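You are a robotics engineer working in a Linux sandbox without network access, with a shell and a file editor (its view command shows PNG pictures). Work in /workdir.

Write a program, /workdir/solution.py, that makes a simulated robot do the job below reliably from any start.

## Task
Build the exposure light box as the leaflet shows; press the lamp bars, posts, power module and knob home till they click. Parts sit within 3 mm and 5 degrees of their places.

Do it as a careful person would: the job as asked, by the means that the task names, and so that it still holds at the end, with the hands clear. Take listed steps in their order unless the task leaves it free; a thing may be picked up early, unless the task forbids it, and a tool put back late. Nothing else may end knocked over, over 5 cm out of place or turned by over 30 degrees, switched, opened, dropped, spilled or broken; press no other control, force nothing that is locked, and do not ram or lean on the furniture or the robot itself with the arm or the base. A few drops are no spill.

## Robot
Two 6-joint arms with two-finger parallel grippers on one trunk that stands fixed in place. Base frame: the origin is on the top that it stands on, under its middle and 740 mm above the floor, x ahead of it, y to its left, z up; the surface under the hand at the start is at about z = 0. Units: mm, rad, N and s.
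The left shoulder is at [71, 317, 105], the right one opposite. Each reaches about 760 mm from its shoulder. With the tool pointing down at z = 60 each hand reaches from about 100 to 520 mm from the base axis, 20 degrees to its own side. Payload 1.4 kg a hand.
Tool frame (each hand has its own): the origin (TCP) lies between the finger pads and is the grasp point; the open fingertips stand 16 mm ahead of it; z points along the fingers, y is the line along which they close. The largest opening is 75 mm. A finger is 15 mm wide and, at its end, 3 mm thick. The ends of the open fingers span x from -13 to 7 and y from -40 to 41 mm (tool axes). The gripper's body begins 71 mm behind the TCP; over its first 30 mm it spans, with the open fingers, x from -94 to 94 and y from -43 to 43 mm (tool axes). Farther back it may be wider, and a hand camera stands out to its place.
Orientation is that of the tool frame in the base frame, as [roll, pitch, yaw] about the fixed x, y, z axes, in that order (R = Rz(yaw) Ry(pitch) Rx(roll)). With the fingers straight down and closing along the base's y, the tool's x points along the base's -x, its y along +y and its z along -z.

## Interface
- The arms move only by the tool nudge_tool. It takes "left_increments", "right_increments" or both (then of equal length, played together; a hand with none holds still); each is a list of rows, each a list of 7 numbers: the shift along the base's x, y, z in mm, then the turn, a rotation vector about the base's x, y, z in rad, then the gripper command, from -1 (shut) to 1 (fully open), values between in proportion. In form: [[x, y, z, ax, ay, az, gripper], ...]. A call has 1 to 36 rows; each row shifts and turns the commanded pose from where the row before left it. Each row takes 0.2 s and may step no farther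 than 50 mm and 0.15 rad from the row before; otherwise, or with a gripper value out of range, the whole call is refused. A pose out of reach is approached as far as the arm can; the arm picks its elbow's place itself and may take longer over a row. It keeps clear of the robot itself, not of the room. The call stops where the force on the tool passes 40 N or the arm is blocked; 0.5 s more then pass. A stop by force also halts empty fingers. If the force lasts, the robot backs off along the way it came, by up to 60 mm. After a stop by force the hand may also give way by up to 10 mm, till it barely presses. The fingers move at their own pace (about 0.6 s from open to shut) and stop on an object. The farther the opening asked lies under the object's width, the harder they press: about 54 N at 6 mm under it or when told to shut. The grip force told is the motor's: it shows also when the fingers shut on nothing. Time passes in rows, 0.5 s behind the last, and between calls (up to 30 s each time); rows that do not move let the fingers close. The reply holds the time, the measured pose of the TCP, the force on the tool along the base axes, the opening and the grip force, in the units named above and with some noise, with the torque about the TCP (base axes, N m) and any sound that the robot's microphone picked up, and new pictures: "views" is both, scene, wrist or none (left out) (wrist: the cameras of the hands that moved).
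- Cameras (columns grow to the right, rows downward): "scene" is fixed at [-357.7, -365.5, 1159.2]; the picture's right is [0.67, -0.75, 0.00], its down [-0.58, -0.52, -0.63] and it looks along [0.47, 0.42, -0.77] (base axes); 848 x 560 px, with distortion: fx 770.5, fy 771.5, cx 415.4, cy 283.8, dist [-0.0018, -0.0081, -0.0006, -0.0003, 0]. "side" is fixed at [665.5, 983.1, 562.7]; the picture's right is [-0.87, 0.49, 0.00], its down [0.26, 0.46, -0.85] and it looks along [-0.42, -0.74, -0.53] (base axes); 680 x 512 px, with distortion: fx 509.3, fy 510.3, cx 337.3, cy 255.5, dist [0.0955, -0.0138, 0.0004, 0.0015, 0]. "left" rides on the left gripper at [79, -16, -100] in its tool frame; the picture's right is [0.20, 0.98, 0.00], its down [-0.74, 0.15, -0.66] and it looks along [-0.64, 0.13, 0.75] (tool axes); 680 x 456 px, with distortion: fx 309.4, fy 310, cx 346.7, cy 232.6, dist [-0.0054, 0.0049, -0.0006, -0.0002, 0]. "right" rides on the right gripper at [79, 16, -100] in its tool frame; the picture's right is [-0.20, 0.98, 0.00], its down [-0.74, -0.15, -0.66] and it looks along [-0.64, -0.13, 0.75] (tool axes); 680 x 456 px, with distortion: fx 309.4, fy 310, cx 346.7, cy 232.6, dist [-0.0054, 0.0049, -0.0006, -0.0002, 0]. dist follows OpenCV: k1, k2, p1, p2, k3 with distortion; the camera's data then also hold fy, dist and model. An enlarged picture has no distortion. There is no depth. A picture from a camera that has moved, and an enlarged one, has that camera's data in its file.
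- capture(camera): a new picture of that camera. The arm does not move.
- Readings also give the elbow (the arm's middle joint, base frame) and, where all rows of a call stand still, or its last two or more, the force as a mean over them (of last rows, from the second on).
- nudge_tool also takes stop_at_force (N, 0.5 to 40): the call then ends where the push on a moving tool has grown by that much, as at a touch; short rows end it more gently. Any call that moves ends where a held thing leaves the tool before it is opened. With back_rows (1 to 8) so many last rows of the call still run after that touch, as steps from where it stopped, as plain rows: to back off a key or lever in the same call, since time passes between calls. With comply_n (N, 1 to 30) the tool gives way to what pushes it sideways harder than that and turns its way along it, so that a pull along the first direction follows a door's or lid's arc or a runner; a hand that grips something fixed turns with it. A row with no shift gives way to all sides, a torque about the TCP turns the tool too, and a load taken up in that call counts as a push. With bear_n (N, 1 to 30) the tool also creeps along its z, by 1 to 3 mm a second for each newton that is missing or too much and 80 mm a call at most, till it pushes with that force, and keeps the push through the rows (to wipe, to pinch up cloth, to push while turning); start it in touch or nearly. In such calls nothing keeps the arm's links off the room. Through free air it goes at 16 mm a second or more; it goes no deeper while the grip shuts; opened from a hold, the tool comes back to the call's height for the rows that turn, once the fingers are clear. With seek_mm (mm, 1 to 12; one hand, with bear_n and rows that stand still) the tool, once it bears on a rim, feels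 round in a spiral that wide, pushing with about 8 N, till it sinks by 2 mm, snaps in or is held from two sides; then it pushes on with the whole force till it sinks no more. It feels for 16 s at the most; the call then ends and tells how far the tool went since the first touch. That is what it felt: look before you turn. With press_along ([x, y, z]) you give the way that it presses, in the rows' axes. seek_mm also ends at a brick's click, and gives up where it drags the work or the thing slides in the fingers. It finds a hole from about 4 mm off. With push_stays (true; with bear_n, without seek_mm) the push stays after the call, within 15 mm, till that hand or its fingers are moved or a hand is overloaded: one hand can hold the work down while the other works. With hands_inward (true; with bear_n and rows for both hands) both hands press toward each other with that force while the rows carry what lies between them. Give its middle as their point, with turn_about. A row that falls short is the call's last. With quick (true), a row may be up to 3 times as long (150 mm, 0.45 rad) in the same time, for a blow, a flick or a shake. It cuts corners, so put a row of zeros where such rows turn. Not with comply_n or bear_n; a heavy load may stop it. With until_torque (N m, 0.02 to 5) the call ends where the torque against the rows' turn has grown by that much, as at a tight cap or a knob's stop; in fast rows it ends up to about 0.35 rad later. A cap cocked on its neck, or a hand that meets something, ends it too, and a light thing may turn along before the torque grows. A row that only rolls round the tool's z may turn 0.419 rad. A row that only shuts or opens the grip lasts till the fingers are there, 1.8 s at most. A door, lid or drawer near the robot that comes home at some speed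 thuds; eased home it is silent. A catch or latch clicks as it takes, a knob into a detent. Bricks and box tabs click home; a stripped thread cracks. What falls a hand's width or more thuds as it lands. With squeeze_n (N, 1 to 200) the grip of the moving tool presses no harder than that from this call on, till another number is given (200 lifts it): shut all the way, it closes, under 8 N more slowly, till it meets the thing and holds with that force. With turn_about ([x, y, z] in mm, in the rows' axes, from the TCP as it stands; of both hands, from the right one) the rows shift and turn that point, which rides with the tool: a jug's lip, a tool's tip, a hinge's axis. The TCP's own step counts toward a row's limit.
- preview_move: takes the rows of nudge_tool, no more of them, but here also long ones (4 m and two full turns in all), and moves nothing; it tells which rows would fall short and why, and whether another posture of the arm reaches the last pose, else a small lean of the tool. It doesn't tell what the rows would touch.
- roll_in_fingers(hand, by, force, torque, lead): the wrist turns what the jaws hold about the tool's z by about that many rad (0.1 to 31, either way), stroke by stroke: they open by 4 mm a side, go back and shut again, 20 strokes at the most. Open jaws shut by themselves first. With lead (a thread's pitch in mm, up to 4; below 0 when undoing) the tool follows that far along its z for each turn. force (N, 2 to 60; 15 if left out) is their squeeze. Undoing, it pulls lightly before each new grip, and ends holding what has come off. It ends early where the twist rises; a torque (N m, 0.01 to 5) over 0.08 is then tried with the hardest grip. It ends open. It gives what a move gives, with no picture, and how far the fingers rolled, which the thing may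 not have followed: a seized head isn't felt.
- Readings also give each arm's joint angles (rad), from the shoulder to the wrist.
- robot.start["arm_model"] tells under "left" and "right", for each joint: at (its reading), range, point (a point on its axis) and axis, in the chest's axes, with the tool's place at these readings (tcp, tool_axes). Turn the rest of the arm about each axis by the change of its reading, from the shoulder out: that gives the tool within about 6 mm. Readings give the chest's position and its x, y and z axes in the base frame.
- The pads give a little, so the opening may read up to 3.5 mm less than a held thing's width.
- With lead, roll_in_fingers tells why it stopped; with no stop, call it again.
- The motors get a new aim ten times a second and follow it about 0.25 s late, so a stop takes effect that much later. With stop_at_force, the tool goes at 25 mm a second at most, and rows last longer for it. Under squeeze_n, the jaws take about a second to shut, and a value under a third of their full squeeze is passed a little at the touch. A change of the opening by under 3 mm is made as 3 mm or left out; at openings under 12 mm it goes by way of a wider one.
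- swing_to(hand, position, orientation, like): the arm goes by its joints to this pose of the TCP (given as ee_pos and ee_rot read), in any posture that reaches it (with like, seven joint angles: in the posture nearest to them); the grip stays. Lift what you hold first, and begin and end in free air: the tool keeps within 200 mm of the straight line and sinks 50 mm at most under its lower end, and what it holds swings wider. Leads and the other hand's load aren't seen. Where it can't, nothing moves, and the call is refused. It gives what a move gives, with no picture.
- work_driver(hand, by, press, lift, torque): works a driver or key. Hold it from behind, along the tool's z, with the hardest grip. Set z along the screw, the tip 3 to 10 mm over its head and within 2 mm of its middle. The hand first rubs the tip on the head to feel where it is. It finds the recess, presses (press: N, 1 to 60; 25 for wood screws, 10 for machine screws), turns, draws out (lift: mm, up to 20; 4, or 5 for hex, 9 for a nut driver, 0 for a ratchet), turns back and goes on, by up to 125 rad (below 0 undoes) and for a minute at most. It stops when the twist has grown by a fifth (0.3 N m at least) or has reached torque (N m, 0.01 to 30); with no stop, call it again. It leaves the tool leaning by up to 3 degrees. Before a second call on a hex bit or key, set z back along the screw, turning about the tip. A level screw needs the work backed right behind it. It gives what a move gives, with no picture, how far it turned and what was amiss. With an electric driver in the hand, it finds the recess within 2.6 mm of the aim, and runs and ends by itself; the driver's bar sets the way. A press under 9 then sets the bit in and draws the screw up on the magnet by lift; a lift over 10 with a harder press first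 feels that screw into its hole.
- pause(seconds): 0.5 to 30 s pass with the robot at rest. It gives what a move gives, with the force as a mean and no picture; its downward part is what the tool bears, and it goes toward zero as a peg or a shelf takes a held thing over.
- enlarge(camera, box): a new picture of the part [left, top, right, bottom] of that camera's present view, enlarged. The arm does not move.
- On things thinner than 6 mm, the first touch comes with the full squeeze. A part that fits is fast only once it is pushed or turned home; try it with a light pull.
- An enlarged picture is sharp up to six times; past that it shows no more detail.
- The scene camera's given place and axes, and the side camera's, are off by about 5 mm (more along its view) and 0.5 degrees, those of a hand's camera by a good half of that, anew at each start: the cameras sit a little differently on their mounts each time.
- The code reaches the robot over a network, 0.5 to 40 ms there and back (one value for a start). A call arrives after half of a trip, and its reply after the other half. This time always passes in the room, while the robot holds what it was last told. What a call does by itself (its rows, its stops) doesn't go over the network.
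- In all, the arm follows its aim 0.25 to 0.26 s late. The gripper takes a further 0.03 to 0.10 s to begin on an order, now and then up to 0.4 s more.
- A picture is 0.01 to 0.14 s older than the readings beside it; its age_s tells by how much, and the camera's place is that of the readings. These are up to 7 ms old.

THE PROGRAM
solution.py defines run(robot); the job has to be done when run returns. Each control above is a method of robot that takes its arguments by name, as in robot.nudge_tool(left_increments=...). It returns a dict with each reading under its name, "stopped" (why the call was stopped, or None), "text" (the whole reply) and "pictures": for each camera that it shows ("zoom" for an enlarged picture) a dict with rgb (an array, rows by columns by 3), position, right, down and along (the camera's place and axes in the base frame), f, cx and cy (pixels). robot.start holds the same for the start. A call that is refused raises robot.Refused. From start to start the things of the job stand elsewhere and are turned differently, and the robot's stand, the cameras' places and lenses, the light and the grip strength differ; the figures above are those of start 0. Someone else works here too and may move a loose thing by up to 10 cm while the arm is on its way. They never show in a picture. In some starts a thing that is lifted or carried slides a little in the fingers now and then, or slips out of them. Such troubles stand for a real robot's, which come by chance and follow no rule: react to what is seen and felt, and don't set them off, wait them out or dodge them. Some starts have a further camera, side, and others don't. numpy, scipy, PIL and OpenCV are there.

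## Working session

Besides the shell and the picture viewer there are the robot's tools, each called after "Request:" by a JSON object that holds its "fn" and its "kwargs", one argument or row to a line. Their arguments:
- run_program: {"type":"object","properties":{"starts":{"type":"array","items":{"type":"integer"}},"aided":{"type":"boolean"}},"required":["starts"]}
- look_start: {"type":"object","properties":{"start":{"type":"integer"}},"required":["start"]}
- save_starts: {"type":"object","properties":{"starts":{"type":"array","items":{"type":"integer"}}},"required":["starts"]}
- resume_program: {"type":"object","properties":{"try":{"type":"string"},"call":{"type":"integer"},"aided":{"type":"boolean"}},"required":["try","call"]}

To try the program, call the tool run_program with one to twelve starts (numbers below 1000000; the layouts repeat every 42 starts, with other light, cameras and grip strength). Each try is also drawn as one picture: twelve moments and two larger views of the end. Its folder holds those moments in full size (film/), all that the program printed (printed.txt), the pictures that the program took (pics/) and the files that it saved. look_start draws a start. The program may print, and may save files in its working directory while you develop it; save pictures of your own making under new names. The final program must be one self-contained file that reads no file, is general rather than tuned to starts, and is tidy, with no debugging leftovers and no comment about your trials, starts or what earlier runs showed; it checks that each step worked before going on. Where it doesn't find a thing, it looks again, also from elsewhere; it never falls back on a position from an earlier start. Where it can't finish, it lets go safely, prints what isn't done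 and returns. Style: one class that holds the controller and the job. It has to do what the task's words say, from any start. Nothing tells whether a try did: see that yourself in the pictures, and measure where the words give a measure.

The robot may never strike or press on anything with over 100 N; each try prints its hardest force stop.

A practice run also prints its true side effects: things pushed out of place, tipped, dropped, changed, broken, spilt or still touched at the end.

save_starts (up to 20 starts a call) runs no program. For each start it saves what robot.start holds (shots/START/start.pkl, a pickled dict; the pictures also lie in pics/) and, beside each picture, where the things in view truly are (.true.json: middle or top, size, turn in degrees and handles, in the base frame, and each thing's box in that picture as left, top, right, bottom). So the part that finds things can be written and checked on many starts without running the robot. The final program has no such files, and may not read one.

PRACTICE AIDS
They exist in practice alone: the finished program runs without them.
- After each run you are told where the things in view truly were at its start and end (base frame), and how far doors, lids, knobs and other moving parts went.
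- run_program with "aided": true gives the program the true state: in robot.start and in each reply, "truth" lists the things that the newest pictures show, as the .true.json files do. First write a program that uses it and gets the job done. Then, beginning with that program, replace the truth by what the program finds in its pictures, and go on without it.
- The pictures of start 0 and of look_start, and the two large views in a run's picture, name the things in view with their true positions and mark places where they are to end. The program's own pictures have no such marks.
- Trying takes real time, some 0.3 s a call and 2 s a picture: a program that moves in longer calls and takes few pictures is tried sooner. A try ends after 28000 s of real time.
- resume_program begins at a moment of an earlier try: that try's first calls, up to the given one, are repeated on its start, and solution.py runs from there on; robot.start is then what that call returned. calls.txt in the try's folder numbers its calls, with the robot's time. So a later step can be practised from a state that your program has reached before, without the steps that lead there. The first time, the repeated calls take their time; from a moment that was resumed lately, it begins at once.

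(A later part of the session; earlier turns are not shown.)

```bash
cd /workdir && cat src/d_vision.py
```

```text
# ---------------------------------------------------------------- pictures

# Doubts about a pose, as shifts and turns in kit axes.
ROUGHLY, CLOSELY = (5, 5, 1.5, 0.04, 0.04, 0.1), (2, 2, 1.5, 0.03, 0.03, 0.03)
HAND_DOUBT, FIXED_DOUBT = np.diag(np.repeat((2.2, 0.007), 3)), np.diag(np.repeat((1.2, 0.002), 3))


def shot_of(picture):
    """A picture with its camera's data and its colour gradients, which are kept in hundredths."""
    axes = np.array([picture[k] for k in ('right', 'down', 'along')], float).T
    image = cv2.GaussianBlur(np.asarray(picture['rgb'], np.float32), (0, 0), 0.8)
    gx, gy = (cv2.Sobel(image, -1, *order, scale=12.5).round().astype(np.int16) for order in ((1, 0), (0, 1)))
    dist, few = picture.get('dist'), image[::4, ::4].reshape(-1, 3) + 1
    palest = np.median(few[few.min(1) >= np.percentile(few.min(1), 93)], axis=0)
    return Record(pose=pose(picture['position'], Rotation.from_matrix(axes).as_matrix()),
                  focal=np.array([picture['f'], picture.get('fy') or picture['f']]),
                  centre=np.array([picture['cx'], picture['cy']]) - 0.5,
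                  dist=np.zeros(5) if dist is None else np.array(dist, float),
                  image=image.round().astype(np.uint8), gx=gx, gy=gy, size=np.array(image.shape[1::-1]),
                  hidden=np.zeros(image.shape[:2], np.uint8), bodies=[],
                  noise=max(0.35, float(np.percentile(np.linalg.norm(gx[::3, ::3] / 100, axis=2), 40))),
                  white=np.float32(palest * np.percentile(few[:, 1], 95) / palest[1]))


def project(shot, P):
    """Pixels of points in the camera's axes."""
    xy = P[..., :2] / np.maximum(P[..., 2:], 1.0)
    x, y = np.clip(xy[..., 0], -2, 2), np.clip(xy[..., 1], -2, 2)
    k1, k2, p1, p2, k3 = shot.dist
    r = np.minimum(x * x + y * y, 2.2)
    bend = np.stack([2 * p1 * x * y + p2 * (r + 2 * x * x), 2 * p2 * x * y + p1 * (r + 2 * y * y)], -1)
    return (xy * (1 + r * (k1 + r * (k2 + r * k3)))[..., None] + bend) * shot.focal + shot.centre


def fineness(shot, point):
    """Pixels per mm at a point."""
    return shot.focal[0] / np.linalg.norm(point - shot.pose[:3, 3], axis=-1)


def sample(image, uv, mode=cv2.INTER_LINEAR):
    """The image's values at pixels uv (rows, columns, 2)."""
    return cv2.remap(image, np.ascontiguousarray(np.clip(uv, -9999, 9999), np.float32), None, mode)


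def in_view(shot, P, border=4, cover=2):
    """Which points, in the camera's axes, lie in the picture and aren't behind an arm (2) or also a finger (1)."""
    uv = project(shot, P)
    ok = (P[..., 2] > 25) & (uv >= border).all(-1) & (uv < shot.size - border - 1).all(-1)
    px = np.where(ok[..., None], uv + 0.5, 0).astype(int)
    return ok & (shot.hidden[px[..., 1], px[..., 0]] < cover)


def free_share(eye, P, bodies, shrink=0.25):
    """The share of each line of sight, from eye to the points P, that comes before bodies, given as (pose, boxes)."""
    free = np.ones(len(P))
    for T, boxes in bodies:
        back = inv(T)
        o = carry(back, eye)
        d = carry(back, P) - o
        d = 1 / np.where(np.abs(d) < 1e-9, 1e-9, d)[:, None]
        mid, half = (boxes[:, :3] - o) * d, (boxes[:, 3:] - shrink) * np.abs(d)
        near, far = (mid - half).max(-1), (mid + half).min(-1)
        free = np.minimum(free, np.where((near < far) & (far > 0), near, 1).min(-1))
    return free


def blocked(eye, P, bodies):
    return free_share(eye, P, bodies) < 1


def showing(shot, form, T, bodies=()):
    """Indices of the edge points of a shape at pose T that the picture should show."""
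    eye = shot.pose[:3, 3]
    sight = unit(carry(inv(T), eye) - form.points)
    a, b = (sight * form.face).sum(1), (sight * form.other).sum(1)
    outline = (a * b < 0) & ((np.maximum(a, b) > 0.03) | form.smooth)
    crease = (np.minimum(a, b) >= 0) & (np.maximum(a, b) > 0.15) & ~form.smooth
    ok = (outline | crease) & (np.abs((sight * form.along).sum(1)) < 0.97)
    ok &= in_view(shot, carry(inv(shot.pose) @ T, form.points))
    i = np.flatnonzero(ok)
    return i[~blocked(eye, carry(T, form.points[i]), [(T, form.boxes), *shot.bodies, *bodies])]


def drawn(shot, form, index, T):
    """Pixels and picture normals of edge points, for the shape's pose T in the camera's axes."""
    P = carry(T, form.points[index])
    uv = project(shot, P)
    t = unit(project(shot, P + 0.2 * form.along[index] @ T[:3, :3].T) - uv)
    return uv, np.c_[-t[:, 1], t[:, 0]]


def edge_profiles(shot, form, index, C, reach):
    """How clearly an edge of the right direction lies at each pixel across the edge points, up to reach pixels off.

    Also gives the exact offsets of those edges, and how much each point counts, which is less where they crowd.
    """
    uv, normal = drawn(shot, form, index, C)
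    steps = np.arange(-np.ceil(reach) - 1, np.ceil(reach) + 2)
    at = uv[:, None] + steps[:, None] * normal[:, None]
    gx, gy = (sample(g, at, cv2.INTER_CUBIC) / 100 for g in (shot.gx, shot.gy))
    nx, ny = normal[:, :1, None], normal[:, 1:, None]
    across, along = gx * nx + gy * ny, gy * nx - gx * ny
    tone = form.tone[index]
    strength = np.where(tone.any(1)[:, None], (across * tone[:, None]).sum(2), np.linalg.norm(across, axis=2))
    clean = np.maximum(strength - 1.2 * np.linalg.norm(along, axis=2) - 1.2 * shot.noise, 0)[:, 1:-1]
    low, mid, high = strength[:, :-2], strength[:, 1:-1], strength[:, 2:]
    offsets = steps[1:-1] + np.clip(0.5 * (high - low) / np.maximum(2 * mid - low - high, 1e-6), -1, 1)
    spacing = np.linalg.norm(np.diff(uv, axis=0), axis=1)
    return (clean / (clean + 4 * shot.noise + 2) * (mid >= low) * (mid > high), offsets,
            np.minimum(np.r_[spacing, 5], np.r_[5, spacing]).clip(0, 5) / 5)


def match_edges(shot, form, index, C, reach):
    """For each edge point, the offset and the clearness of the best picture edge within reach, and its weight."""
    clear, offsets, room = edge_profiles(shot, form, index, C, reach)
    best = np.arange(len(index)), (clear * np.exp(-0.7 * (offsets / reach) ** 2)).argmax(1)
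    return offsets[best], clear[best], room


def linearised(views, x):
    """For each view that shows its shape: what to match, its pixels per mm, and how far its edges move with x.

    A view is (shot, shape, function from the unknowns x to the shape's pose, bodies that may hide it).
    """
    for shot, form, place, bodies in views:
        back, T = inv(shot.pose), place(x)
        index = showing(shot, form, T, bodies)
        if len(index) > 1:
            uv, normal = drawn(shot, form, index, back @ T)
            near = np.array([back @ place(x + d) for d in np.eye(len(x)) * 1e-4])
            P = form.points[index] @ np.swapaxes(near[:, :3, :3], 1, 2) + near[:, None, :3, 3]
            slopes = ((project(shot, P) - uv) * normal).sum(2).T / 1e-4
            yield (shot, form, index, back @ T), shot.focal[0] / np.linalg.norm(P[0].mean(0)), slopes


def hunt(views, spread):
    """The unknowns, anywhere within about twice their spread, that put most edges of the shapes on picture edges."""
    random, tables = np.random.default_rng(0), []
    for match, _, slopes in linearised(views, np.zeros(len(spread))):
        reach = int(np.clip(2.5 * np.linalg.norm(slopes * spread, axis=1).max(), 3, 150))
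        clear, _, room = edge_profiles(*match, reach)
        some = random.permutation(len(room))[:350]
        votes = np.minimum(3 * clear[some], 1) * room[some, None] * len(room) / len(some)
        tables.append((np.float32(votes), np.float32(slopes[some] * spread), reach))
    best = np.zeros((1, len(spread)), np.float32)
    for scatter, keep in ((1.2, 40), (0.3, 12), (0.12, 4), (0.05, 1)):
        tries = best[random.integers(len(best), size=1200)] + scatter * random.normal(size=(1200, len(spread)))
        tries = np.vstack([best, np.float32(tries)])
        score = -0.5 * (tries ** 2).sum(1)
        for votes, slopes, reach in tables:
            width = 2 * int(max(1, reach * scatter / 25)) + 1
            votes = cv2.blur(cv2.dilate(votes, np.ones((1, width))), (width, 1))
            at = np.clip(tries @ slopes.T + reach + 0.5, 0, 2 * reach).astype(int)
            score += votes[np.arange(len(votes)), at].sum(1)
        best = tries[np.argsort(-score)[:keep]]
    return best[0] * spread


def fit_edges(views, spread, reaches, x=0):
    """Fits unknowns x, of the given spread about zero, to picture edges within each reach (mm) in turn.

    Gives x and its covariance.
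    """
    information = prior = np.diag(np.asarray(spread, float) ** -2)
    x = x + np.zeros(len(prior))
    for reach in reaches:
        rows = []
        for match, scale, slopes in linearised(views, x):
            pixels = max(2.0, reach * scale)
            offset, clear, room = match_edges(*match, pixels)
            rows.append(np.c_[offset, clear * room, np.full(len(room), pixels), slopes])
        if rows:
            (offset, weight, pixels), J, step = np.vstack(rows).T[:3], np.vstack(rows)[:, 3:], 0 * x
            for narrowing in np.geomspace(1, 6, 5):
                miss = (J @ step - offset) / np.maximum(pixels / narrowing, 0.5)
                w = weight / (1 + miss ** 2) ** 2 / np.maximum(1.0, pixels / 3) ** 2
                information = J.T @ (J * w[:, None]) + prior
                step = np.linalg.solve(information, J.T @ (w * offset) - prior @ x)
            x = x + step
    return x, inv(information)


def support(shot, form, T, bodies=()):
    """How much of a shape's edges shows, the share that the picture bears out, and the share of its right colour."""
    index, C = showing(shot, form, T, bodies), inv(shot.pose) @ T
    if len(index) < 2:
        return 0.0, 0.0, 0.0
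    slack = max(1.2, 0.4 * fineness(shot, T[:3, 3]))
    offset, clear, room = match_edges(shot, form, index, C, slack + 0.5)
    share = (np.minimum(clear * 4, 1) / (1 + (offset / slack) ** 4) * room).sum() / (room.sum() + 1)
    right = [[0.5]]
    for colour, box in form.paints:
        P = skin([box * (1, 1, 1, 0.8, 0.6, 0.6)], box[3:].max() / 5)
        P = P[in_view(shot, carry(C, P), cover=1) & ~blocked(shot.pose[:3, 3], carry(T, P), bodies)]
        if len(P):
            right.append(colour_share(colour, sample(shot.image, project(shot, carry(C, P))[None])[0] / shot.white))
    return room.sum(), share, np.concatenate(right).mean()


def bevel_shade(shot, C):
    """How much a wall, at pose C in the camera's axes, changes colour where the bevel at its foot should begin."""
    side = np.sign(inv(C)[1, 3])
    P = carry(C, [[(x, side * y, z) for x in np.linspace(-30, 30, 240)] for y, z in ((1.55, 1.3), (2, 2.9), (2, 4.5))])
    bevel, face, further = np.float32(sample(shot.image, project(shot, P)))
    return np.linalg.norm(((bevel - 2 * face + further).clip(-15, 15).T * in_view(shot, P, cover=1).all(0)).mean(1))


def convincing(fit, held=False):
    """Whether a fit is believed. Gloss can hide a part's colour; many good edges or a grip on it make up for that."""
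    enough = 0.56 if fit.colour > 0.35 or held else 0.7 if fit.colour > 0.1 or fit.amount > 250 else 1
    return fit.amount > 25 and fit.share > enough


def credit(fit):
    """How well a fit is borne out; in doubt, a part is taken to stand upright."""
    return fit.evidence * (1 + 0.15 * fit.pose[2, 2])


def refine(sort, T, shots, bodies):
    """Fits a part from a rough guess, which may also be taken to lie with one of its short axes level."""
    reach = np.sqrt(((sort.skin - sort.middle) ** 2).mean(0) @ (1 - np.eye(3)))
    up = np.roll(T[2, :3], -reach.argmin())
    roll = (np.arctan2(up[2], up[1]) + np.pi / 4) % (np.pi / 2) - np.pi / 4
    frames = [T @ pose(sort.middle, about(reach.argmin(), angle)) for angle in [roll] + [0.0] * int(abs(roll) > 0.05)]
    return max((examine(sort.form, frame @ pose(-sort.middle), shots, bodies, 2.5 / np.r_[1, 1, 1, reach + 8], frame)
                for frame in frames), key=credit)


def examine(form, T, shots, bodies, spread, frame=None, carrier=None):
    """Fits a shape from a guess in the shots that show it best, each of which may be aimed a little off.

    spread is the doubt about the guess, in the frame or else about the shape's middle in kit axes. The guess
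    shares the error of the camera named as its carrier. Gives the pose, also in each camera's axes,
    and how well the shots bear it out.
    """
    middle = carry(T, form.points.mean(0))
    worth = [len(showing(shot, form, T, bodies)) * min(fineness(shot, middle), 2.5) for shot in shots]
    shots = [shots[i] for i in np.argsort(worth)[::-1][:4] if worth[i] > 0]
    frame = pose(middle) if frame is None else frame
    local = inv(frame) @ T
    errors = [shot.doubt @ np.eye(6, 6 + 6 * len(shots), 6 + 6 * k) for k, shot in enumerate(shots)]
    shared = sum((e for e, shot in zip(errors, shots) if shot.name == carrier), np.zeros((6, 6 + 6 * len(shots))))
    place = lambda x, error=0: turned(nudged(frame, x[:6]) @ local, (error - shared) @ x, middle)
    views = [(shot, form, functools.partial(place, error=e), bodies) for e, shot in zip(errors, shots)]
    spread = np.r_[spread, np.ones(6 * len(shots))]
    x, covariance = fit_edges(views, spread, (2.5, 1.5, 1, 0.5), hunt(views, spread))
    amount, share, colour = np.reshape([support(s, form, where(x), bodies) for s, _, where, _ in views], (-1, 3)).T
    shares = share.tolist()  # DEV
    share, colour = (float(amount @ v / (amount.sum() + 1)) for v in (share, colour))
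    lever = np.array([motion(place(x), place(x + d)) / 1e-4 for d in np.eye(len(x)) * 1e-4])
    return Record(pose=place(x), seen={s.name: inv(s.pose) @ where(x) for s, _, where, _ in views},
                  views=[(s.name, round(a), round(h, 2), (e @ x)[:3].round(1).tolist()) for e, s, a, h in zip(errors, shots, amount, shares)],  # DEV
                  share=share, colour=colour, amount=amount.sum(), doubt=np.sqrt(np.diag(lever.T @ covariance @ lever)),
                  evidence=amount.sum() * (share - 0.5) * min(colour, 0.55))
```

```bash
cd /workdir && cat src/e_search.py src/p_plan.py
```

```text
def plan_view(shots, middle, half, cell, relief=True):
    """The pictures laid over each other as seen from above; with relief, heights count from the ground.

    Gives the cells' places as complex numbers, and a function of a height and a colour's name (or 'edge')
    that tells the spectrum of how much of it is there. An edge's direction counts twice in its phase.
    """
    counts = [fft.next_fast_len(int(2 * h / cell)) for h in half]
    x, y = np.meshgrid(*[(c + (np.arange(n) - n / 2) * cell).astype(np.float32) for c, n in zip(middle, counts)])
    base = ground(np.dstack([x, y])) * relief

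    @functools.lru_cache(2)
    def slices(z):
        found = []
        for shot in shots:
            P = carry(inv(shot.pose), np.dstack([x, y, base + z])).astype(np.float32)
            seen = cv2.erode(in_view(shot, P, cover=1).astype(np.uint8), np.ones((3, 3)))
            if seen.any():
                far = np.linalg.norm(P, axis=2)
                fine = shot.focal[0] / far
                image = cv2.GaussianBlur(shot.image, (0, 0), max(0.3, 0.3 * cell * np.median(fine[seen > 0])))
                weight = seen * (max(shot.pose[2, 3] - z, 1) / far) ** 2 * np.minimum(fine, 1)
                found.append((sample(image, project(shot, P)) / shot.white, weight.astype(np.float32)))
        return found

    @functools.lru_cache(None)
    def layer(z, what):
        total, weights = np.zeros(x.shape, np.complex64), 0.03
        for rgb, weight in slices(z):
            if what == 'edge':
                tone = np.log(rgb + 0.08)
                slope = (cv2.Scharr(tone, -1, 1, 0) + 1j * cv2.Scharr(tone, -1, 0, 1)) / 32
                value = -(slope ** 2).sum(2) / ((np.abs(slope) ** 2).sum(2) + 0.008)
            else:
                value = colour_share(what, rgb)
            total, weights = total + value * weight, weights + weight
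        return fft.fft2((total / weights).astype(np.complex64))

    return Record(places=x + 1j * y, layer=layer, cell=cell)


def probes(form, T, cell):
    """What a plan view shows of a shape at pose T: for each height and layer, places and their weights."""
    R, spot = T[:3, :3], lambda P: P[:, 0] + 1j * P[:, 1]
    P, along = carry(T, form.points), form.along @ R.T
    spacing = np.linalg.norm(np.diff(P, axis=0), axis=1)
    length = np.minimum(np.r_[spacing, 4], np.r_[4, spacing])
    length *= (np.maximum(form.face @ R[2], form.other @ R[2]) > 0.7) & (np.abs(along[:, 2]) < 0.7) & ~form.smooth
    level = np.round(P[:, 2] / 4) * 4
    found = [(z, 'edge', spot(P[level == z]), (spot(along).conj() ** 2 * length / length.sum())[level == z])
             for z in np.unique(level) if length[level == z].sum() > 0.12 * length.sum()]
    for colour in dict(form.paints):
        boxes = [box for name, box in form.paints if name == colour]
        low, high = np.percentile(carry(T, skin(boxes, 999)), (0, 100), axis=0)
        z = np.round((0.25 * low[2] + 0.75 * high[2]) / 4) * 4
        grid = np.mgrid[low[0] - 12:high[0] + 12:cell / 2, low[1] - 12:high[1] + 12:cell / 2].reshape(2, -1).T
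        local = carry(inv(T), np.c_[grid, np.full(len(grid), (low[2] + high[2]) / 2)])
        away = np.min([box_distance(local, box) for box in boxes], 0)
        inside, around = away < 0, (away > 4) & (away < 12)
        weight = (inside / inside.sum() - 0.6 * around / around.sum()) / len(dict(form.paints))
        found.append((z, colour, spot(grid)[inside | around], weight[inside | around]))
    return sorted(found, key=lambda probe: probe[0])


def sweep(plan, form, T, count, span=2 * np.pi):
    """The likeliest poses, with their scores, of a shape that lies as at T but shifted and turned on the table."""
    wanted, size = probes(form, T, plan.cell), plan.places.shape
    radius = np.linalg.norm(carry(T, form.points)[:, :2], axis=1).max()
    best, turn = np.full(size, -9.0), np.zeros(size)
    n = int(span * radius / (1.6 * plan.cell)) + 1
    for yaw in (np.arange(n) - (n - 1) / 2) * span / n:
        total = 0
        for z, what, at, weight in wanted:
            p = -at * np.exp(1j * yaw) / plan.cell
            kernel = np.zeros(size, np.complex64)
            np.add.at(kernel, (np.round(p.imag).astype(int) % size[0], np.round(p.real).astype(int) % size[1]),
                      (weight * (np.exp(-2j * yaw) if what == 'edge' else 1)).astype(np.complex64))
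            total = total + fft.fft2(kernel) * plan.layer(z, what)
        score = fft.ifft2(total).real
        turn[score > best] = yaw
        best = np.maximum(best, score)
    peaks = np.flatnonzero(best >= cv2.dilate(best, np.ones((5, 5))))
    return [(best.flat[i], flat(plan.places.flat[i].real, plan.places.flat[i].imag, 0, turn.flat[i]) @ T)
            for i in peaks[np.argsort(-best.flat[peaks])[:count]]]


def relief(bodies, middle, half):
    """A function that tells the height of all that is known under points, within a part of the table."""
    low, counts = np.subtract(middle, half) - 60, ((np.array(half) + 60) / 2).astype(int)
    cells = np.c_[low + 4 * np.indices(counts).reshape(2, -1).T, np.zeros(counts.prod())]
    heights = 1e6 * (1 - free_share(EZ * 1e6, cells, [(T, boxes[boxes[:, 2] < 200]) for T, boxes in bodies
                                                      if boxes[0, 2] < 200])).reshape(counts)
    return lambda P: heights[tuple(np.moveaxis(np.clip((P[..., :2] - low) / 4 + 0.5, 0, counts - 1).astype(int), -1, 0))]


def sketch(shot, colour, bodies, alike):
    """A shot redrawn without distortion at about 1 mm a pixel, leaving out the known bodies that look alike.

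    Gives its projection matrix, its pixels per mm, the depth to which the view is free, and four layers:
    the edges' doubled direction (two layers), their strength, and the share of a colour.
    """
    eye, centre = shot.pose[:3, 3], shot.pose[:3, :3] @ np.r_[(shot.size / 2 - shot.centre) / shot.focal, 1]
    fine = shot.focal[0] * max(-centre[2], 0.3) / eye[2]
    step = max(fine, 1)
    uv = np.dstack(np.meshgrid(*[np.arange(0, n, step) for n in shot.size]))
    rays = np.dstack([(uv - shot.centre) / shot.focal, np.ones(uv.shape[:2])]) * 3000
    rgb = sample(cv2.GaussianBlur(shot.image, (0, 0), 0.4 * step), project(shot, rays)) / shot.white
    slope = (cv2.Scharr(np.log(rgb + 0.08), -1, 1, 0) + 1j * cv2.Scharr(np.log(rgb + 0.08), -1, 0, 1)) / 32
    few, seen = carry(shot.pose, rays[1::3, 1::3]), in_view(shot, rays, 4 + 2 * step, 1)
    free, new = (cv2.resize(free_share(eye, few.reshape(-1, 3), *which).reshape(few.shape[:2]), seen.shape[::-1],
                            interpolation=cv2.INTER_NEAREST) for which in ((bodies,), (alike, -2)))
    known = (new < 1) & (new <= free)
    edges = -(slope ** 2).sum(2) / ((np.abs(slope) ** 2).sum(2) + 0.004) * seen * (1 - 0.7 * known)
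    share = np.where(seen & ~known, np.minimum(colour_share(colour, rgb), 0.7), 0.3)
    lens = np.vstack([np.c_[np.diag(shot.focal), shot.centre] / step, EZ])
    return Record(matrix=np.float32(lens @ inv(shot.pose)[:3]), eye=eye, scale=fine / step,
                  depth=np.float32(3000 * free * seen),
                  layers=np.dstack([edges.real, edges.imag, np.abs(edges), share]).astype(np.float32))


def glimpse(view, layers, P):
    """A sketch's layers at points P (rows, columns, 3), with nothing where it doesn't see them; also their pixels."""
    h = P.reshape(-1, 3) @ view.matrix[:, :3].T + view.matrix[:, 3]
    uv, depth = (h[:, :2] / np.maximum(h[:, 2:], 1)).reshape(*P.shape[:2], 2), h[:, 2].reshape(P.shape[:2])
    seen = (depth > 25) & (depth < sample(view.depth, uv, cv2.INTER_NEAREST) + 12)
    return sample(layers, uv) * seen[..., None], uv.view(np.complex64)[..., 0], seen


def judge(form, views, height, blur, random):
    """A function that scores many poses of a shape at once by sketches, blurred by so many mm."""
    spacing = np.linalg.norm(np.diff(form.points, axis=0, append=0), axis=1).clip(0, 4) * (1 - 0.5 * form.smooth)
    some = random.choice(len(spacing), 48 if blur > 2 else 120, p=spacing / spacing.sum())
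    boxes = np.array([box for colour, box in form.paints if colour == form.paints[0][0]])
    boxes = boxes[np.arange(24) % len(boxes)]
    inside = boxes[:, :3] + boxes[:, 3:] * random.permuted(np.linspace([-0.85] * 3, 0.85, 24), axis=0)
    points = np.float32(np.vstack([inside, form.points[some], form.points[some] + form.along[some]]))
    stacks = []
    for view in views:
        layers = cv2.GaussianBlur(view.layers, (0, 0), max(blur * view.scale, 0.6))
        stacks.append(np.dstack([layers[..., :2] / (layers[..., 2:3] + 0.4 / blur),
                                 np.minimum(layers[..., 3], 0.7) - 0.3]))

    def score(T):
        R, shift = np.float32(T[:, :3, :3]), np.float32(T[:, None, :3, 3])
        P = points @ R.swapaxes(1, 2) + shift
        total, weight = 0, 0.3
        for view, layers in zip(views, stacks):
            values, at, seen = glimpse(view, layers, P)
            eye = ((np.float32(view.eye) - shift) @ R)[:, 0]
            a, b = (eye @ n[some].T > (n * form.points)[some].sum(1) for n in (form.face, form.other))
            shown = (a ^ b) + 0.5 * (a & b & ~form.smooth[some])
            rim = slice(24, 24 + len(some))
            along = (at[:, rim.stop:] - at[:, rim]) ** 2
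            edges = (values[:, rim, 0] * along.real + values[:, rim, 1] * along.imag) / (np.abs(along) + 0.01)
            total += (edges * shown).sum(1) / (shown.sum(1) + 1) + 1.5 * values[:, :24, 2].mean(1)
            weight += seen.mean(1)
        above = P[..., 2] - height(P)
        return total / np.sqrt(weight) - 3 * (above[:, :24] < -1).mean(1) - 0.1 * (above.min(1) / blur - 2).clip(0)

    return lambda T: np.concatenate([score(T[i:i + 2000]) for i in range(0, len(T), 2000)])


def rummage(sort, shots, bodies, alike, middle, half, random):
    """The likeliest poses of a part that may lie any way up, on or against anything, in a part of the table."""
    form, height = sort.form, relief(bodies, middle, half)
    views = [sketch(shot, form.paints[0][0], bodies, alike) for shot in shots]
    spots = np.float32(random.uniform(-1, 1, (400, 500, 3)) * (*half, 0) + (*middle, 0))
    spots[..., 2] = height(spots) + random.exponential(20, spots.shape[:2])
    looks = [glimpse(view, view.layers, spots) for view in views]
    odds = (sum(values[..., 3] for values, _, _ in looks) / (sum(seen for _, _, seen in looks) + 0.5)).ravel() ** 5 + 1e-9

    n = 16000
    lean = random.normal(size=(n, 3)) * random.choice((0, 0.15, 0.6), (n, 1))
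    R = (Rotation.from_rotvec(lean).as_matrix() @ about(2, random.uniform(-np.pi, np.pi, n))
         @ random.choice(sort.rests, n)[:, :3, :3])
    T, anchors = np.tile(np.eye(4), (n, 1, 1)), skin([form.paints[0][1] * (1, 1, 1, 0.5, 0.5, 0.5)], 5)
    T[:, :3, :3] = R
    T[:, :3, 3] = (random.choice(spots.reshape(-1, 3), n, p=odds / odds.sum())
                   - (R @ random.choice(anchors, n)[..., None])[..., 0])
    arms = np.sqrt(((sort.skin - sort.middle) ** 2).mean(0) @ (1 - np.eye(3)))
    for blur, keep, rounds in ((6, 120, 3), (3, 40, 5), (1.5, 14, 6)):
        score = judge(form, views, height, blur, random)
        T = T[np.argsort(-score(T))]
        T = np.r_[distinct(sort, T, keep, 2 * blur), distinct(sort, T, keep // 2, 35)]
        for scatter in np.geomspace(blur, blur / 3, rounds):
            d = random.normal(size=(len(T), 24, 6)) * scatter / np.r_[1, 1, 1, arms] * (np.arange(24)[:, None] > 0)
            steps = np.tile(np.eye(4), (len(T), 24, 1, 1))
            steps[..., :3, :3] = Rotation.from_rotvec(d[..., 3:].reshape(-1, 3)).as_matrix().reshape(len(T), 24, 3, 3)
            steps[..., :3, 3] = d[..., :3] + sort.middle - steps[..., :3, :3] @ sort.middle
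            tries = T[:, None] @ steps
            T = tries[np.arange(len(T)), score(tries.reshape(-1, 4, 4)).reshape(len(T), 24).argmax(1)]
    return T[np.argsort(-score(T))]


def distinct(sort, poses, count, apart):
    """The first so many poses in which a part fills space differently by some mm."""
    spread = np.sqrt(((sort.skin - sort.middle) ** 2).mean(0))
    R, kept = poses[:, :3, :3], []
    marks = np.c_[R @ sort.middle + poses[:, :3, 3], (R * spread @ R.swapaxes(1, 2)).reshape(-1, 9)]
    left = np.arange(len(poses))
    while len(left) and len(kept) < count:
        kept.append(left[0])
        left = left[np.linalg.norm(marks[left] - marks[left[0]], axis=1) > apart]
    return poses[kept]

    # ------------------------------------------------------------ planning

    def relays(self, sort, part, count):
        """Random free and level places where a part can be set down to be taken anew."""
        spots = skin([solid(0, -170, 0, 0, 1200, 420)], 20)[::2]
        far = np.min([np.linalg.norm(spots - carry(self.stand, foot), axis=1) for foot in ARM_FOOT.values()], 0)
        central, found = np.linalg.norm(spots - self.stand[:3, 3], axis=1), []
        for x, y, _ in self.random.permutation(spots[(far > 170) & (far < 560) & (central > 150)]):
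            if len(found) >= count:
                break
            rest = sort.rests[self.random.integers(len(sort.rests)) * (self.random.random() < 0.4)]
            T = flat(x, y, 0, self.random.uniform(0, 2 * np.pi)) @ rest
            P = carry(T, skin(sort.hull, 22, 6))
            under = ground(P)
            if np.ptp(under) == 0 and under[0] < PLATE_TOP:
                P[:, 2] = under[0] + 12
                if body_distance(P[None], 0, self.bodies(part)[2:])[0] > 14:
                    found.append(shifted(T, EZ * under[0]))
        return found

    def stops(self, sort, parts, seat, relays, twists):
        """The poses at which a hand may take or put a part on its way, with what each costs.

        Each belongs to a place, of which 0 is the seat. With a twist, the fingers meet the part askew and right it.
        """
        found = []

        def add(place, T, rise, take=np.inf, put=np.inf, part=None, twist=np.zeros(3)):
            found.extend(Record(place=place, pose=T @ turn, seat=seat @ turn, rise=rise, take=take, put=put,
                                part=part, twist=twist) for turn in sort.turns)

        for tilt in sort.tilts:
            add(0, tilted(sort, shifted(seat, EZ * sort.entry), EX, tilt), 6, put=25 * tilt + 0.5 * (tilt > 0))
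        for (k, part), (roll, yaw) in itertools.product(enumerate(parts, 1), twists):
            if abs(yaw) <= sort.skew:
                add(k, part.pose, 22, take=25 * abs(roll) + 14 * abs(yaw), part=part, twist=np.array([roll, 0, yaw]))
        for k, T in enumerate(relays, 1 + len(parts)):
            add(k, T, 15, take=0, put=3.5 + 2 * (T[2, 2] < 0.7) + np.linalg.norm(T[:2, 3]) / 700)
        return found

    def reach_costs(self, arm, stops, grasps, widths):
        """For each stop and grasp, the cost of the arm's posture, and how far the hand stays above the ground.

        Postures like those in which something went wrong cost more.
        """
        tools = np.array([tools_at(s.pose, grasps, s.twist) for s in stops])
        rise, floor = np.array([(s.rise, min(ground(s.pose[:3, 3]), s.pose[2, 3])) for s in stops]).T
        room, twist = self.solve(arm, tools)[1], np.array([s.twist for s in stops])
        i, j = np.nonzero(room > 0.025)
        raised, up, height = tools[i, j], tools[i, j, 2], np.zeros(room.shape)
        raised[:, 2, 3] += rise[i]
        room[i, j] = np.minimum(room[i, j], self.solve(arm, raised)[1])
        balls = up[:, :3] @ HAND[:, :3].T + np.outer(up[:, 1] * opening_for(widths[j], twist[i]) / 2, HAND[:, 4])
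        height[i, j] = (balls - HAND[:, 3]).min(1, initial=60) + up[:, 3] - floor[i]
        failed = sum(np.exp(-(((tools - T) / (0.45, 0.45, 0.45, 25)) ** 2).sum((2, 3))) for T in arm.setbacks)
        cost = 0.15 / (np.abs(room) + 0.1) + 0.6 * (1 + tools[..., 2, 2]) + 1.5 * failed ** 2
        return np.where(room > 0.025, cost, np.inf), height

    def plan(self, sort, seat, holder=None):
        """The next move of the cheapest way to bring a part of a sort to its seat; a part once taken goes first.

        Gives the arm, its grasp, the stop to take the part at (None if the holder has it already), and either the stop
        to put it at or a meeting with the other hand. Gives None if there is no way.
        """
        parts = [p for p in self.parts if p.kind is sort and p.pose is not None and p.seat is None and not holder]
        begun, fresh = ([p for p in parts if (p is self.in_work) == taken] for taken in (True, False))
        in_the_way = any(ground(carry(p.pose, sort.skin)).max() == PLATE_TOP for p in begun)
        groups = [[]] if holder else filter(None, (begun, fresh * (not in_the_way)))
        moves = (planner(sort, seat, group, holder) for group in groups
                 for planner in (self.plan_by_table, self.plan_by_air))
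        return next(filter(None, moves), None)

    def plan_by_table(self, sort, seat, parts, holder):
        """Plans a way straight to the seat, or by way of relays on the table."""
        arms, grasps, widths, costs = list(self.arms.values()), sort.grasps, sort.widths, sort.costs
        mover = holder.part if holder else parts[0] if len(parts) == 1 else None
        if holder:
            grasps, widths, costs = np.r_[grasps, [inv(holder.hold)]], np.r_[widths, holder.width], np.r_[costs, np.inf]
        for count, twists, enough in ((0, TWISTS[:1], 8), (60, TWISTS, 25), (200, TWISTS, 99)):
            stops = self.stops(sort, parts, seat, self.relays(sort, mover, count * sort.stands), twists)
            place, take, put = np.array([(s.place, s.take, s.put) for s in stops]).T
            reach, clear = np.concatenate([[self.reach_costs(arm, stops[i:i + 50], grasps, widths) for arm in arms]
                                           for i in range(0, len(stops), 50)], 2).swapaxes(0, 1)
            a, s, g = np.nonzero((reach < np.inf) & (clear > 0.3))
            reach, clear, place = reach[a, s, g], clear[a, s, g], place[s].astype(int)
            checked = np.zeros(len(reach), bool)
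            while True:
                cost = reach + np.where(clear > 0.3, 1.5 / (np.abs(clear) + 0.5), np.inf)
                to_go = np.r_[0, np.full(len(stops), np.inf)]
                for _ in range(4):
                    putting, holding = cost + put[s] + to_go[place], np.full((2, len(grasps)), np.inf)
                    np.minimum.at(holding, (a, g), putting)
                    taking = cost + take[s] + costs[g] + holding[a, g]
                    np.minimum.at(to_go, place, taking)
                first = (a == arms.index(holder)) & (g == len(grasps) - 1) if holder else place <= len(parts)
                totals = np.where(first, putting if holder else taking, np.inf)
                if totals.min(initial=np.inf) > enough:
                    break
                way = [totals.argmin()]
                while place[way[-1]]:
                    last = way[-1]
                    if len(way) % 2 == bool(holder):
                        way.append(np.where(place == place[last], taking, np.inf).argmin())
                    else:
                        way.append(np.where((a == a[last]) & (g == g[last]), putting, np.inf).argmin())
                k = next((k for k in way if not checked[k]), None)
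                if k is None:
                    trace('plan', sort.name, totals.min(), [(arms[a[k]].name, stops[s[k]].pose[:3, 3].round().tolist(), round(np.degrees(np.arccos(-(stops[s[k]].pose @ grasps[g[k]])[2, 2].clip(-1, 1)))), round(clear[k], 1), round(stops[s[k]].put, 1) if stops[s[k]].part is None else stops[s[k]].twist.tolist()) for k in way])
                    return Record(arm=arms[a[way[0]]], take=None if holder else stops[s[way[0]]],
                                  put=stops[s[way[not holder]]], grasp=grasps[g[way[0]]], width=widths[g[way[0]]])
                row = np.flatnonzero((a == a[k]) & (s == s[k]))
                clear[row], checked[row] = self.hand_room(arms[a[k]], stops[s[k]], mover,
                                                          grasps[g[row]], widths[g[row]]), True
        return None

    def plan_by_air(self, sort, seat, parts, holder):
        """Plans a way on which one hand passes the part to the other, and perhaps gets it back."""
        grasps = (sort.turns[:, None] @ sort.grasps).reshape(-1, 4, 4)
        widths, costs = np.tile([sort.widths, sort.costs], len(sort.turns))
        stops, mover = self.stops(sort, parts, seat, [], TWISTS)[::len(sort.turns)], holder.part if holder else None
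        taking, putting, options = {}, {}, []
        for arm in self.arms.values():
            reach, clear = self.reach_costs(arm, stops, grasps, widths)
            for stop, row, some in zip(stops, clear, (reach < np.inf) & (clear > 0.3)):
                row[some] = self.hand_room(arm, stop, mover, grasps[some], widths[some])
            cost = reach + np.where(clear > 0.3, 1.5 / (np.abs(clear) + 0.5), np.inf) + costs
            taking[arm.name] = cost + [[stop.take] for stop in stops]
            putting[arm.name] = (cost + [[stop.put] for stop in stops]).min(0)

        def pick(cost):
            return [g for g in np.argsort(cost + 3 * self.random.random(len(cost)))[:24] if cost[g] < np.inf]

        for arm in [holder] if holder else self.arms.values():
            first, last = taking[arm.name], putting[arm.name]
            starts = [(first[:, g].min(), stops[first[:, g].argmin()], grasps[g], widths[g]) for g in pick(first.min(0))]
            starts += [(0, None, inv(arm.hold), arm.width)] if holder else []
            onward = np.min([putting[self.other(arm).name]]
                            + [costs + passing_costs(grasps[g], widths[g], grasps, widths) + last[g]
                               for g in pick(last) * bool(starts)], 0)
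            for cost, stop, grasp, width in starts:
                total = cost + passing_costs(grasp, width, grasps, widths) + onward
                options += [(total[g], Record(arm=arm, take=stop, put=None, grasp=grasp, width=width), g)
                            for g in pick(total)[:24 if holder else 4]]
        for total, move, g in sorted(options, key=lambda option: option[0]):
            move.meeting = self.meeting(move, sort, mover, grasps[g], widths[g])
            if move.meeting:
                trace('plan air', sort.name, total, move.arm.name, [(carry(G, PAD).round().tolist(), G[:3, 2].round(1).tolist()) for G in (move.grasp, grasps[g])], move.take and move.take.twist, move.meeting.joints)
                return move
        return None

    def meeting(self, move, sort, mover, grasp, width):
        """The posture in which the hand of a move best offers its part to a grasp of the other hand, if any."""
        giver, taker, bodies = move.arm, self.other(move.arm), self.bodies(mover)
        q = self.random.uniform((0, -0.6, -0.9, -1.2, -1.3, -1.8), (1.5, 1.1, 1.2, 1.35, 1.3, 1.8), (40000, 6))
        q[:, 0] *= -SIDE[giver.name]
        q = q[box_distance(tool_pose(giver.name, q)[:, :3, 3], np.array(MEETING_ROOM)) < 0]
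        offers = self.tool(giver, q)
        tools = offers @ inv(move.grasp) @ grasp
        (p, room), before = self.solve(taker, tools), self.solve(taker, tools @ pose(-EZ * 80))
        after = self.solve(giver, offers @ pose(-EZ * 80))
        room = np.min([room, before[1], after[1], *[(wrist_radius(r) - 90) / 200 for r in (before[0], after[0])]], 0)
        cost = 0.3 / room.clip(0.01) + 0.6 * (offers + tools)[:, 2, 2] + offers[:, 2, 3] / 100
        few = np.argsort(cost)[:300]
        P, r, _ = self.balls(giver, q[few], move.width + PLAY)
        Q, links = self.balls(taker, p[few], width + PLAY)[0], slice(len(HAND), None)
        clear = np.min([self.clearance(giver, q[few], move.width, bodies, carry(inv(move.grasp), sort.skin), True),
                        self.clearance(giver, after[0][few], move.width, bodies, alone=True),
                        self.clearance(taker, before[0][few], width, bodies, alone=True),
                        self.clearance(taker, p[few], width, bodies, alone=True),
                        ball_distance(P[:, links], r[links], Q, r), ball_distance(Q[:, links], r[links], P, r)], 0)
        few = few[(clear > 25) & (room[few] > 0.08)]
        return Record(joints=q[few[0]], grasp=grasp, width=width) if len(few) else None

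    def hand_room(self, arm, stop, mover, grasps, widths):
        """How far an arm stays from everything when it comes down to a stop and works its fingers, for each grasp."""
        bodies, least = self.bodies(stop.part, mover), np.full(len(grasps), 60.0)
        at, above, sunk = (tools_at(T, grasps, stop.twist)
                           for T in (stop.pose, stop.pose, pose(stop.seat[:3, 3], stop.pose[:3, :3])))
        above[:, :3, 3] += 45 * (way_out(stop.pose @ grasps) if stop.part else EZ)
        for T, width in itertools.product([at, above] + [sunk] * (stop.place == 0), np.unique(widths)):
            some = widths == width
            q, room = self.solve(arm, T[some])
            clear = self.clearance(arm, q, opening_for(width, stop.twist), bodies, alone=True)
            if stop.part and T is at:
                clear = np.minimum(clear, body_distance(hand_at(self.tool(arm, q), width), HAND[:, 3], bodies[2:]))
            least[some] = np.minimum(least[some], np.where(room > 0.025, clear, 60 if T is above else -99))
        return least
```

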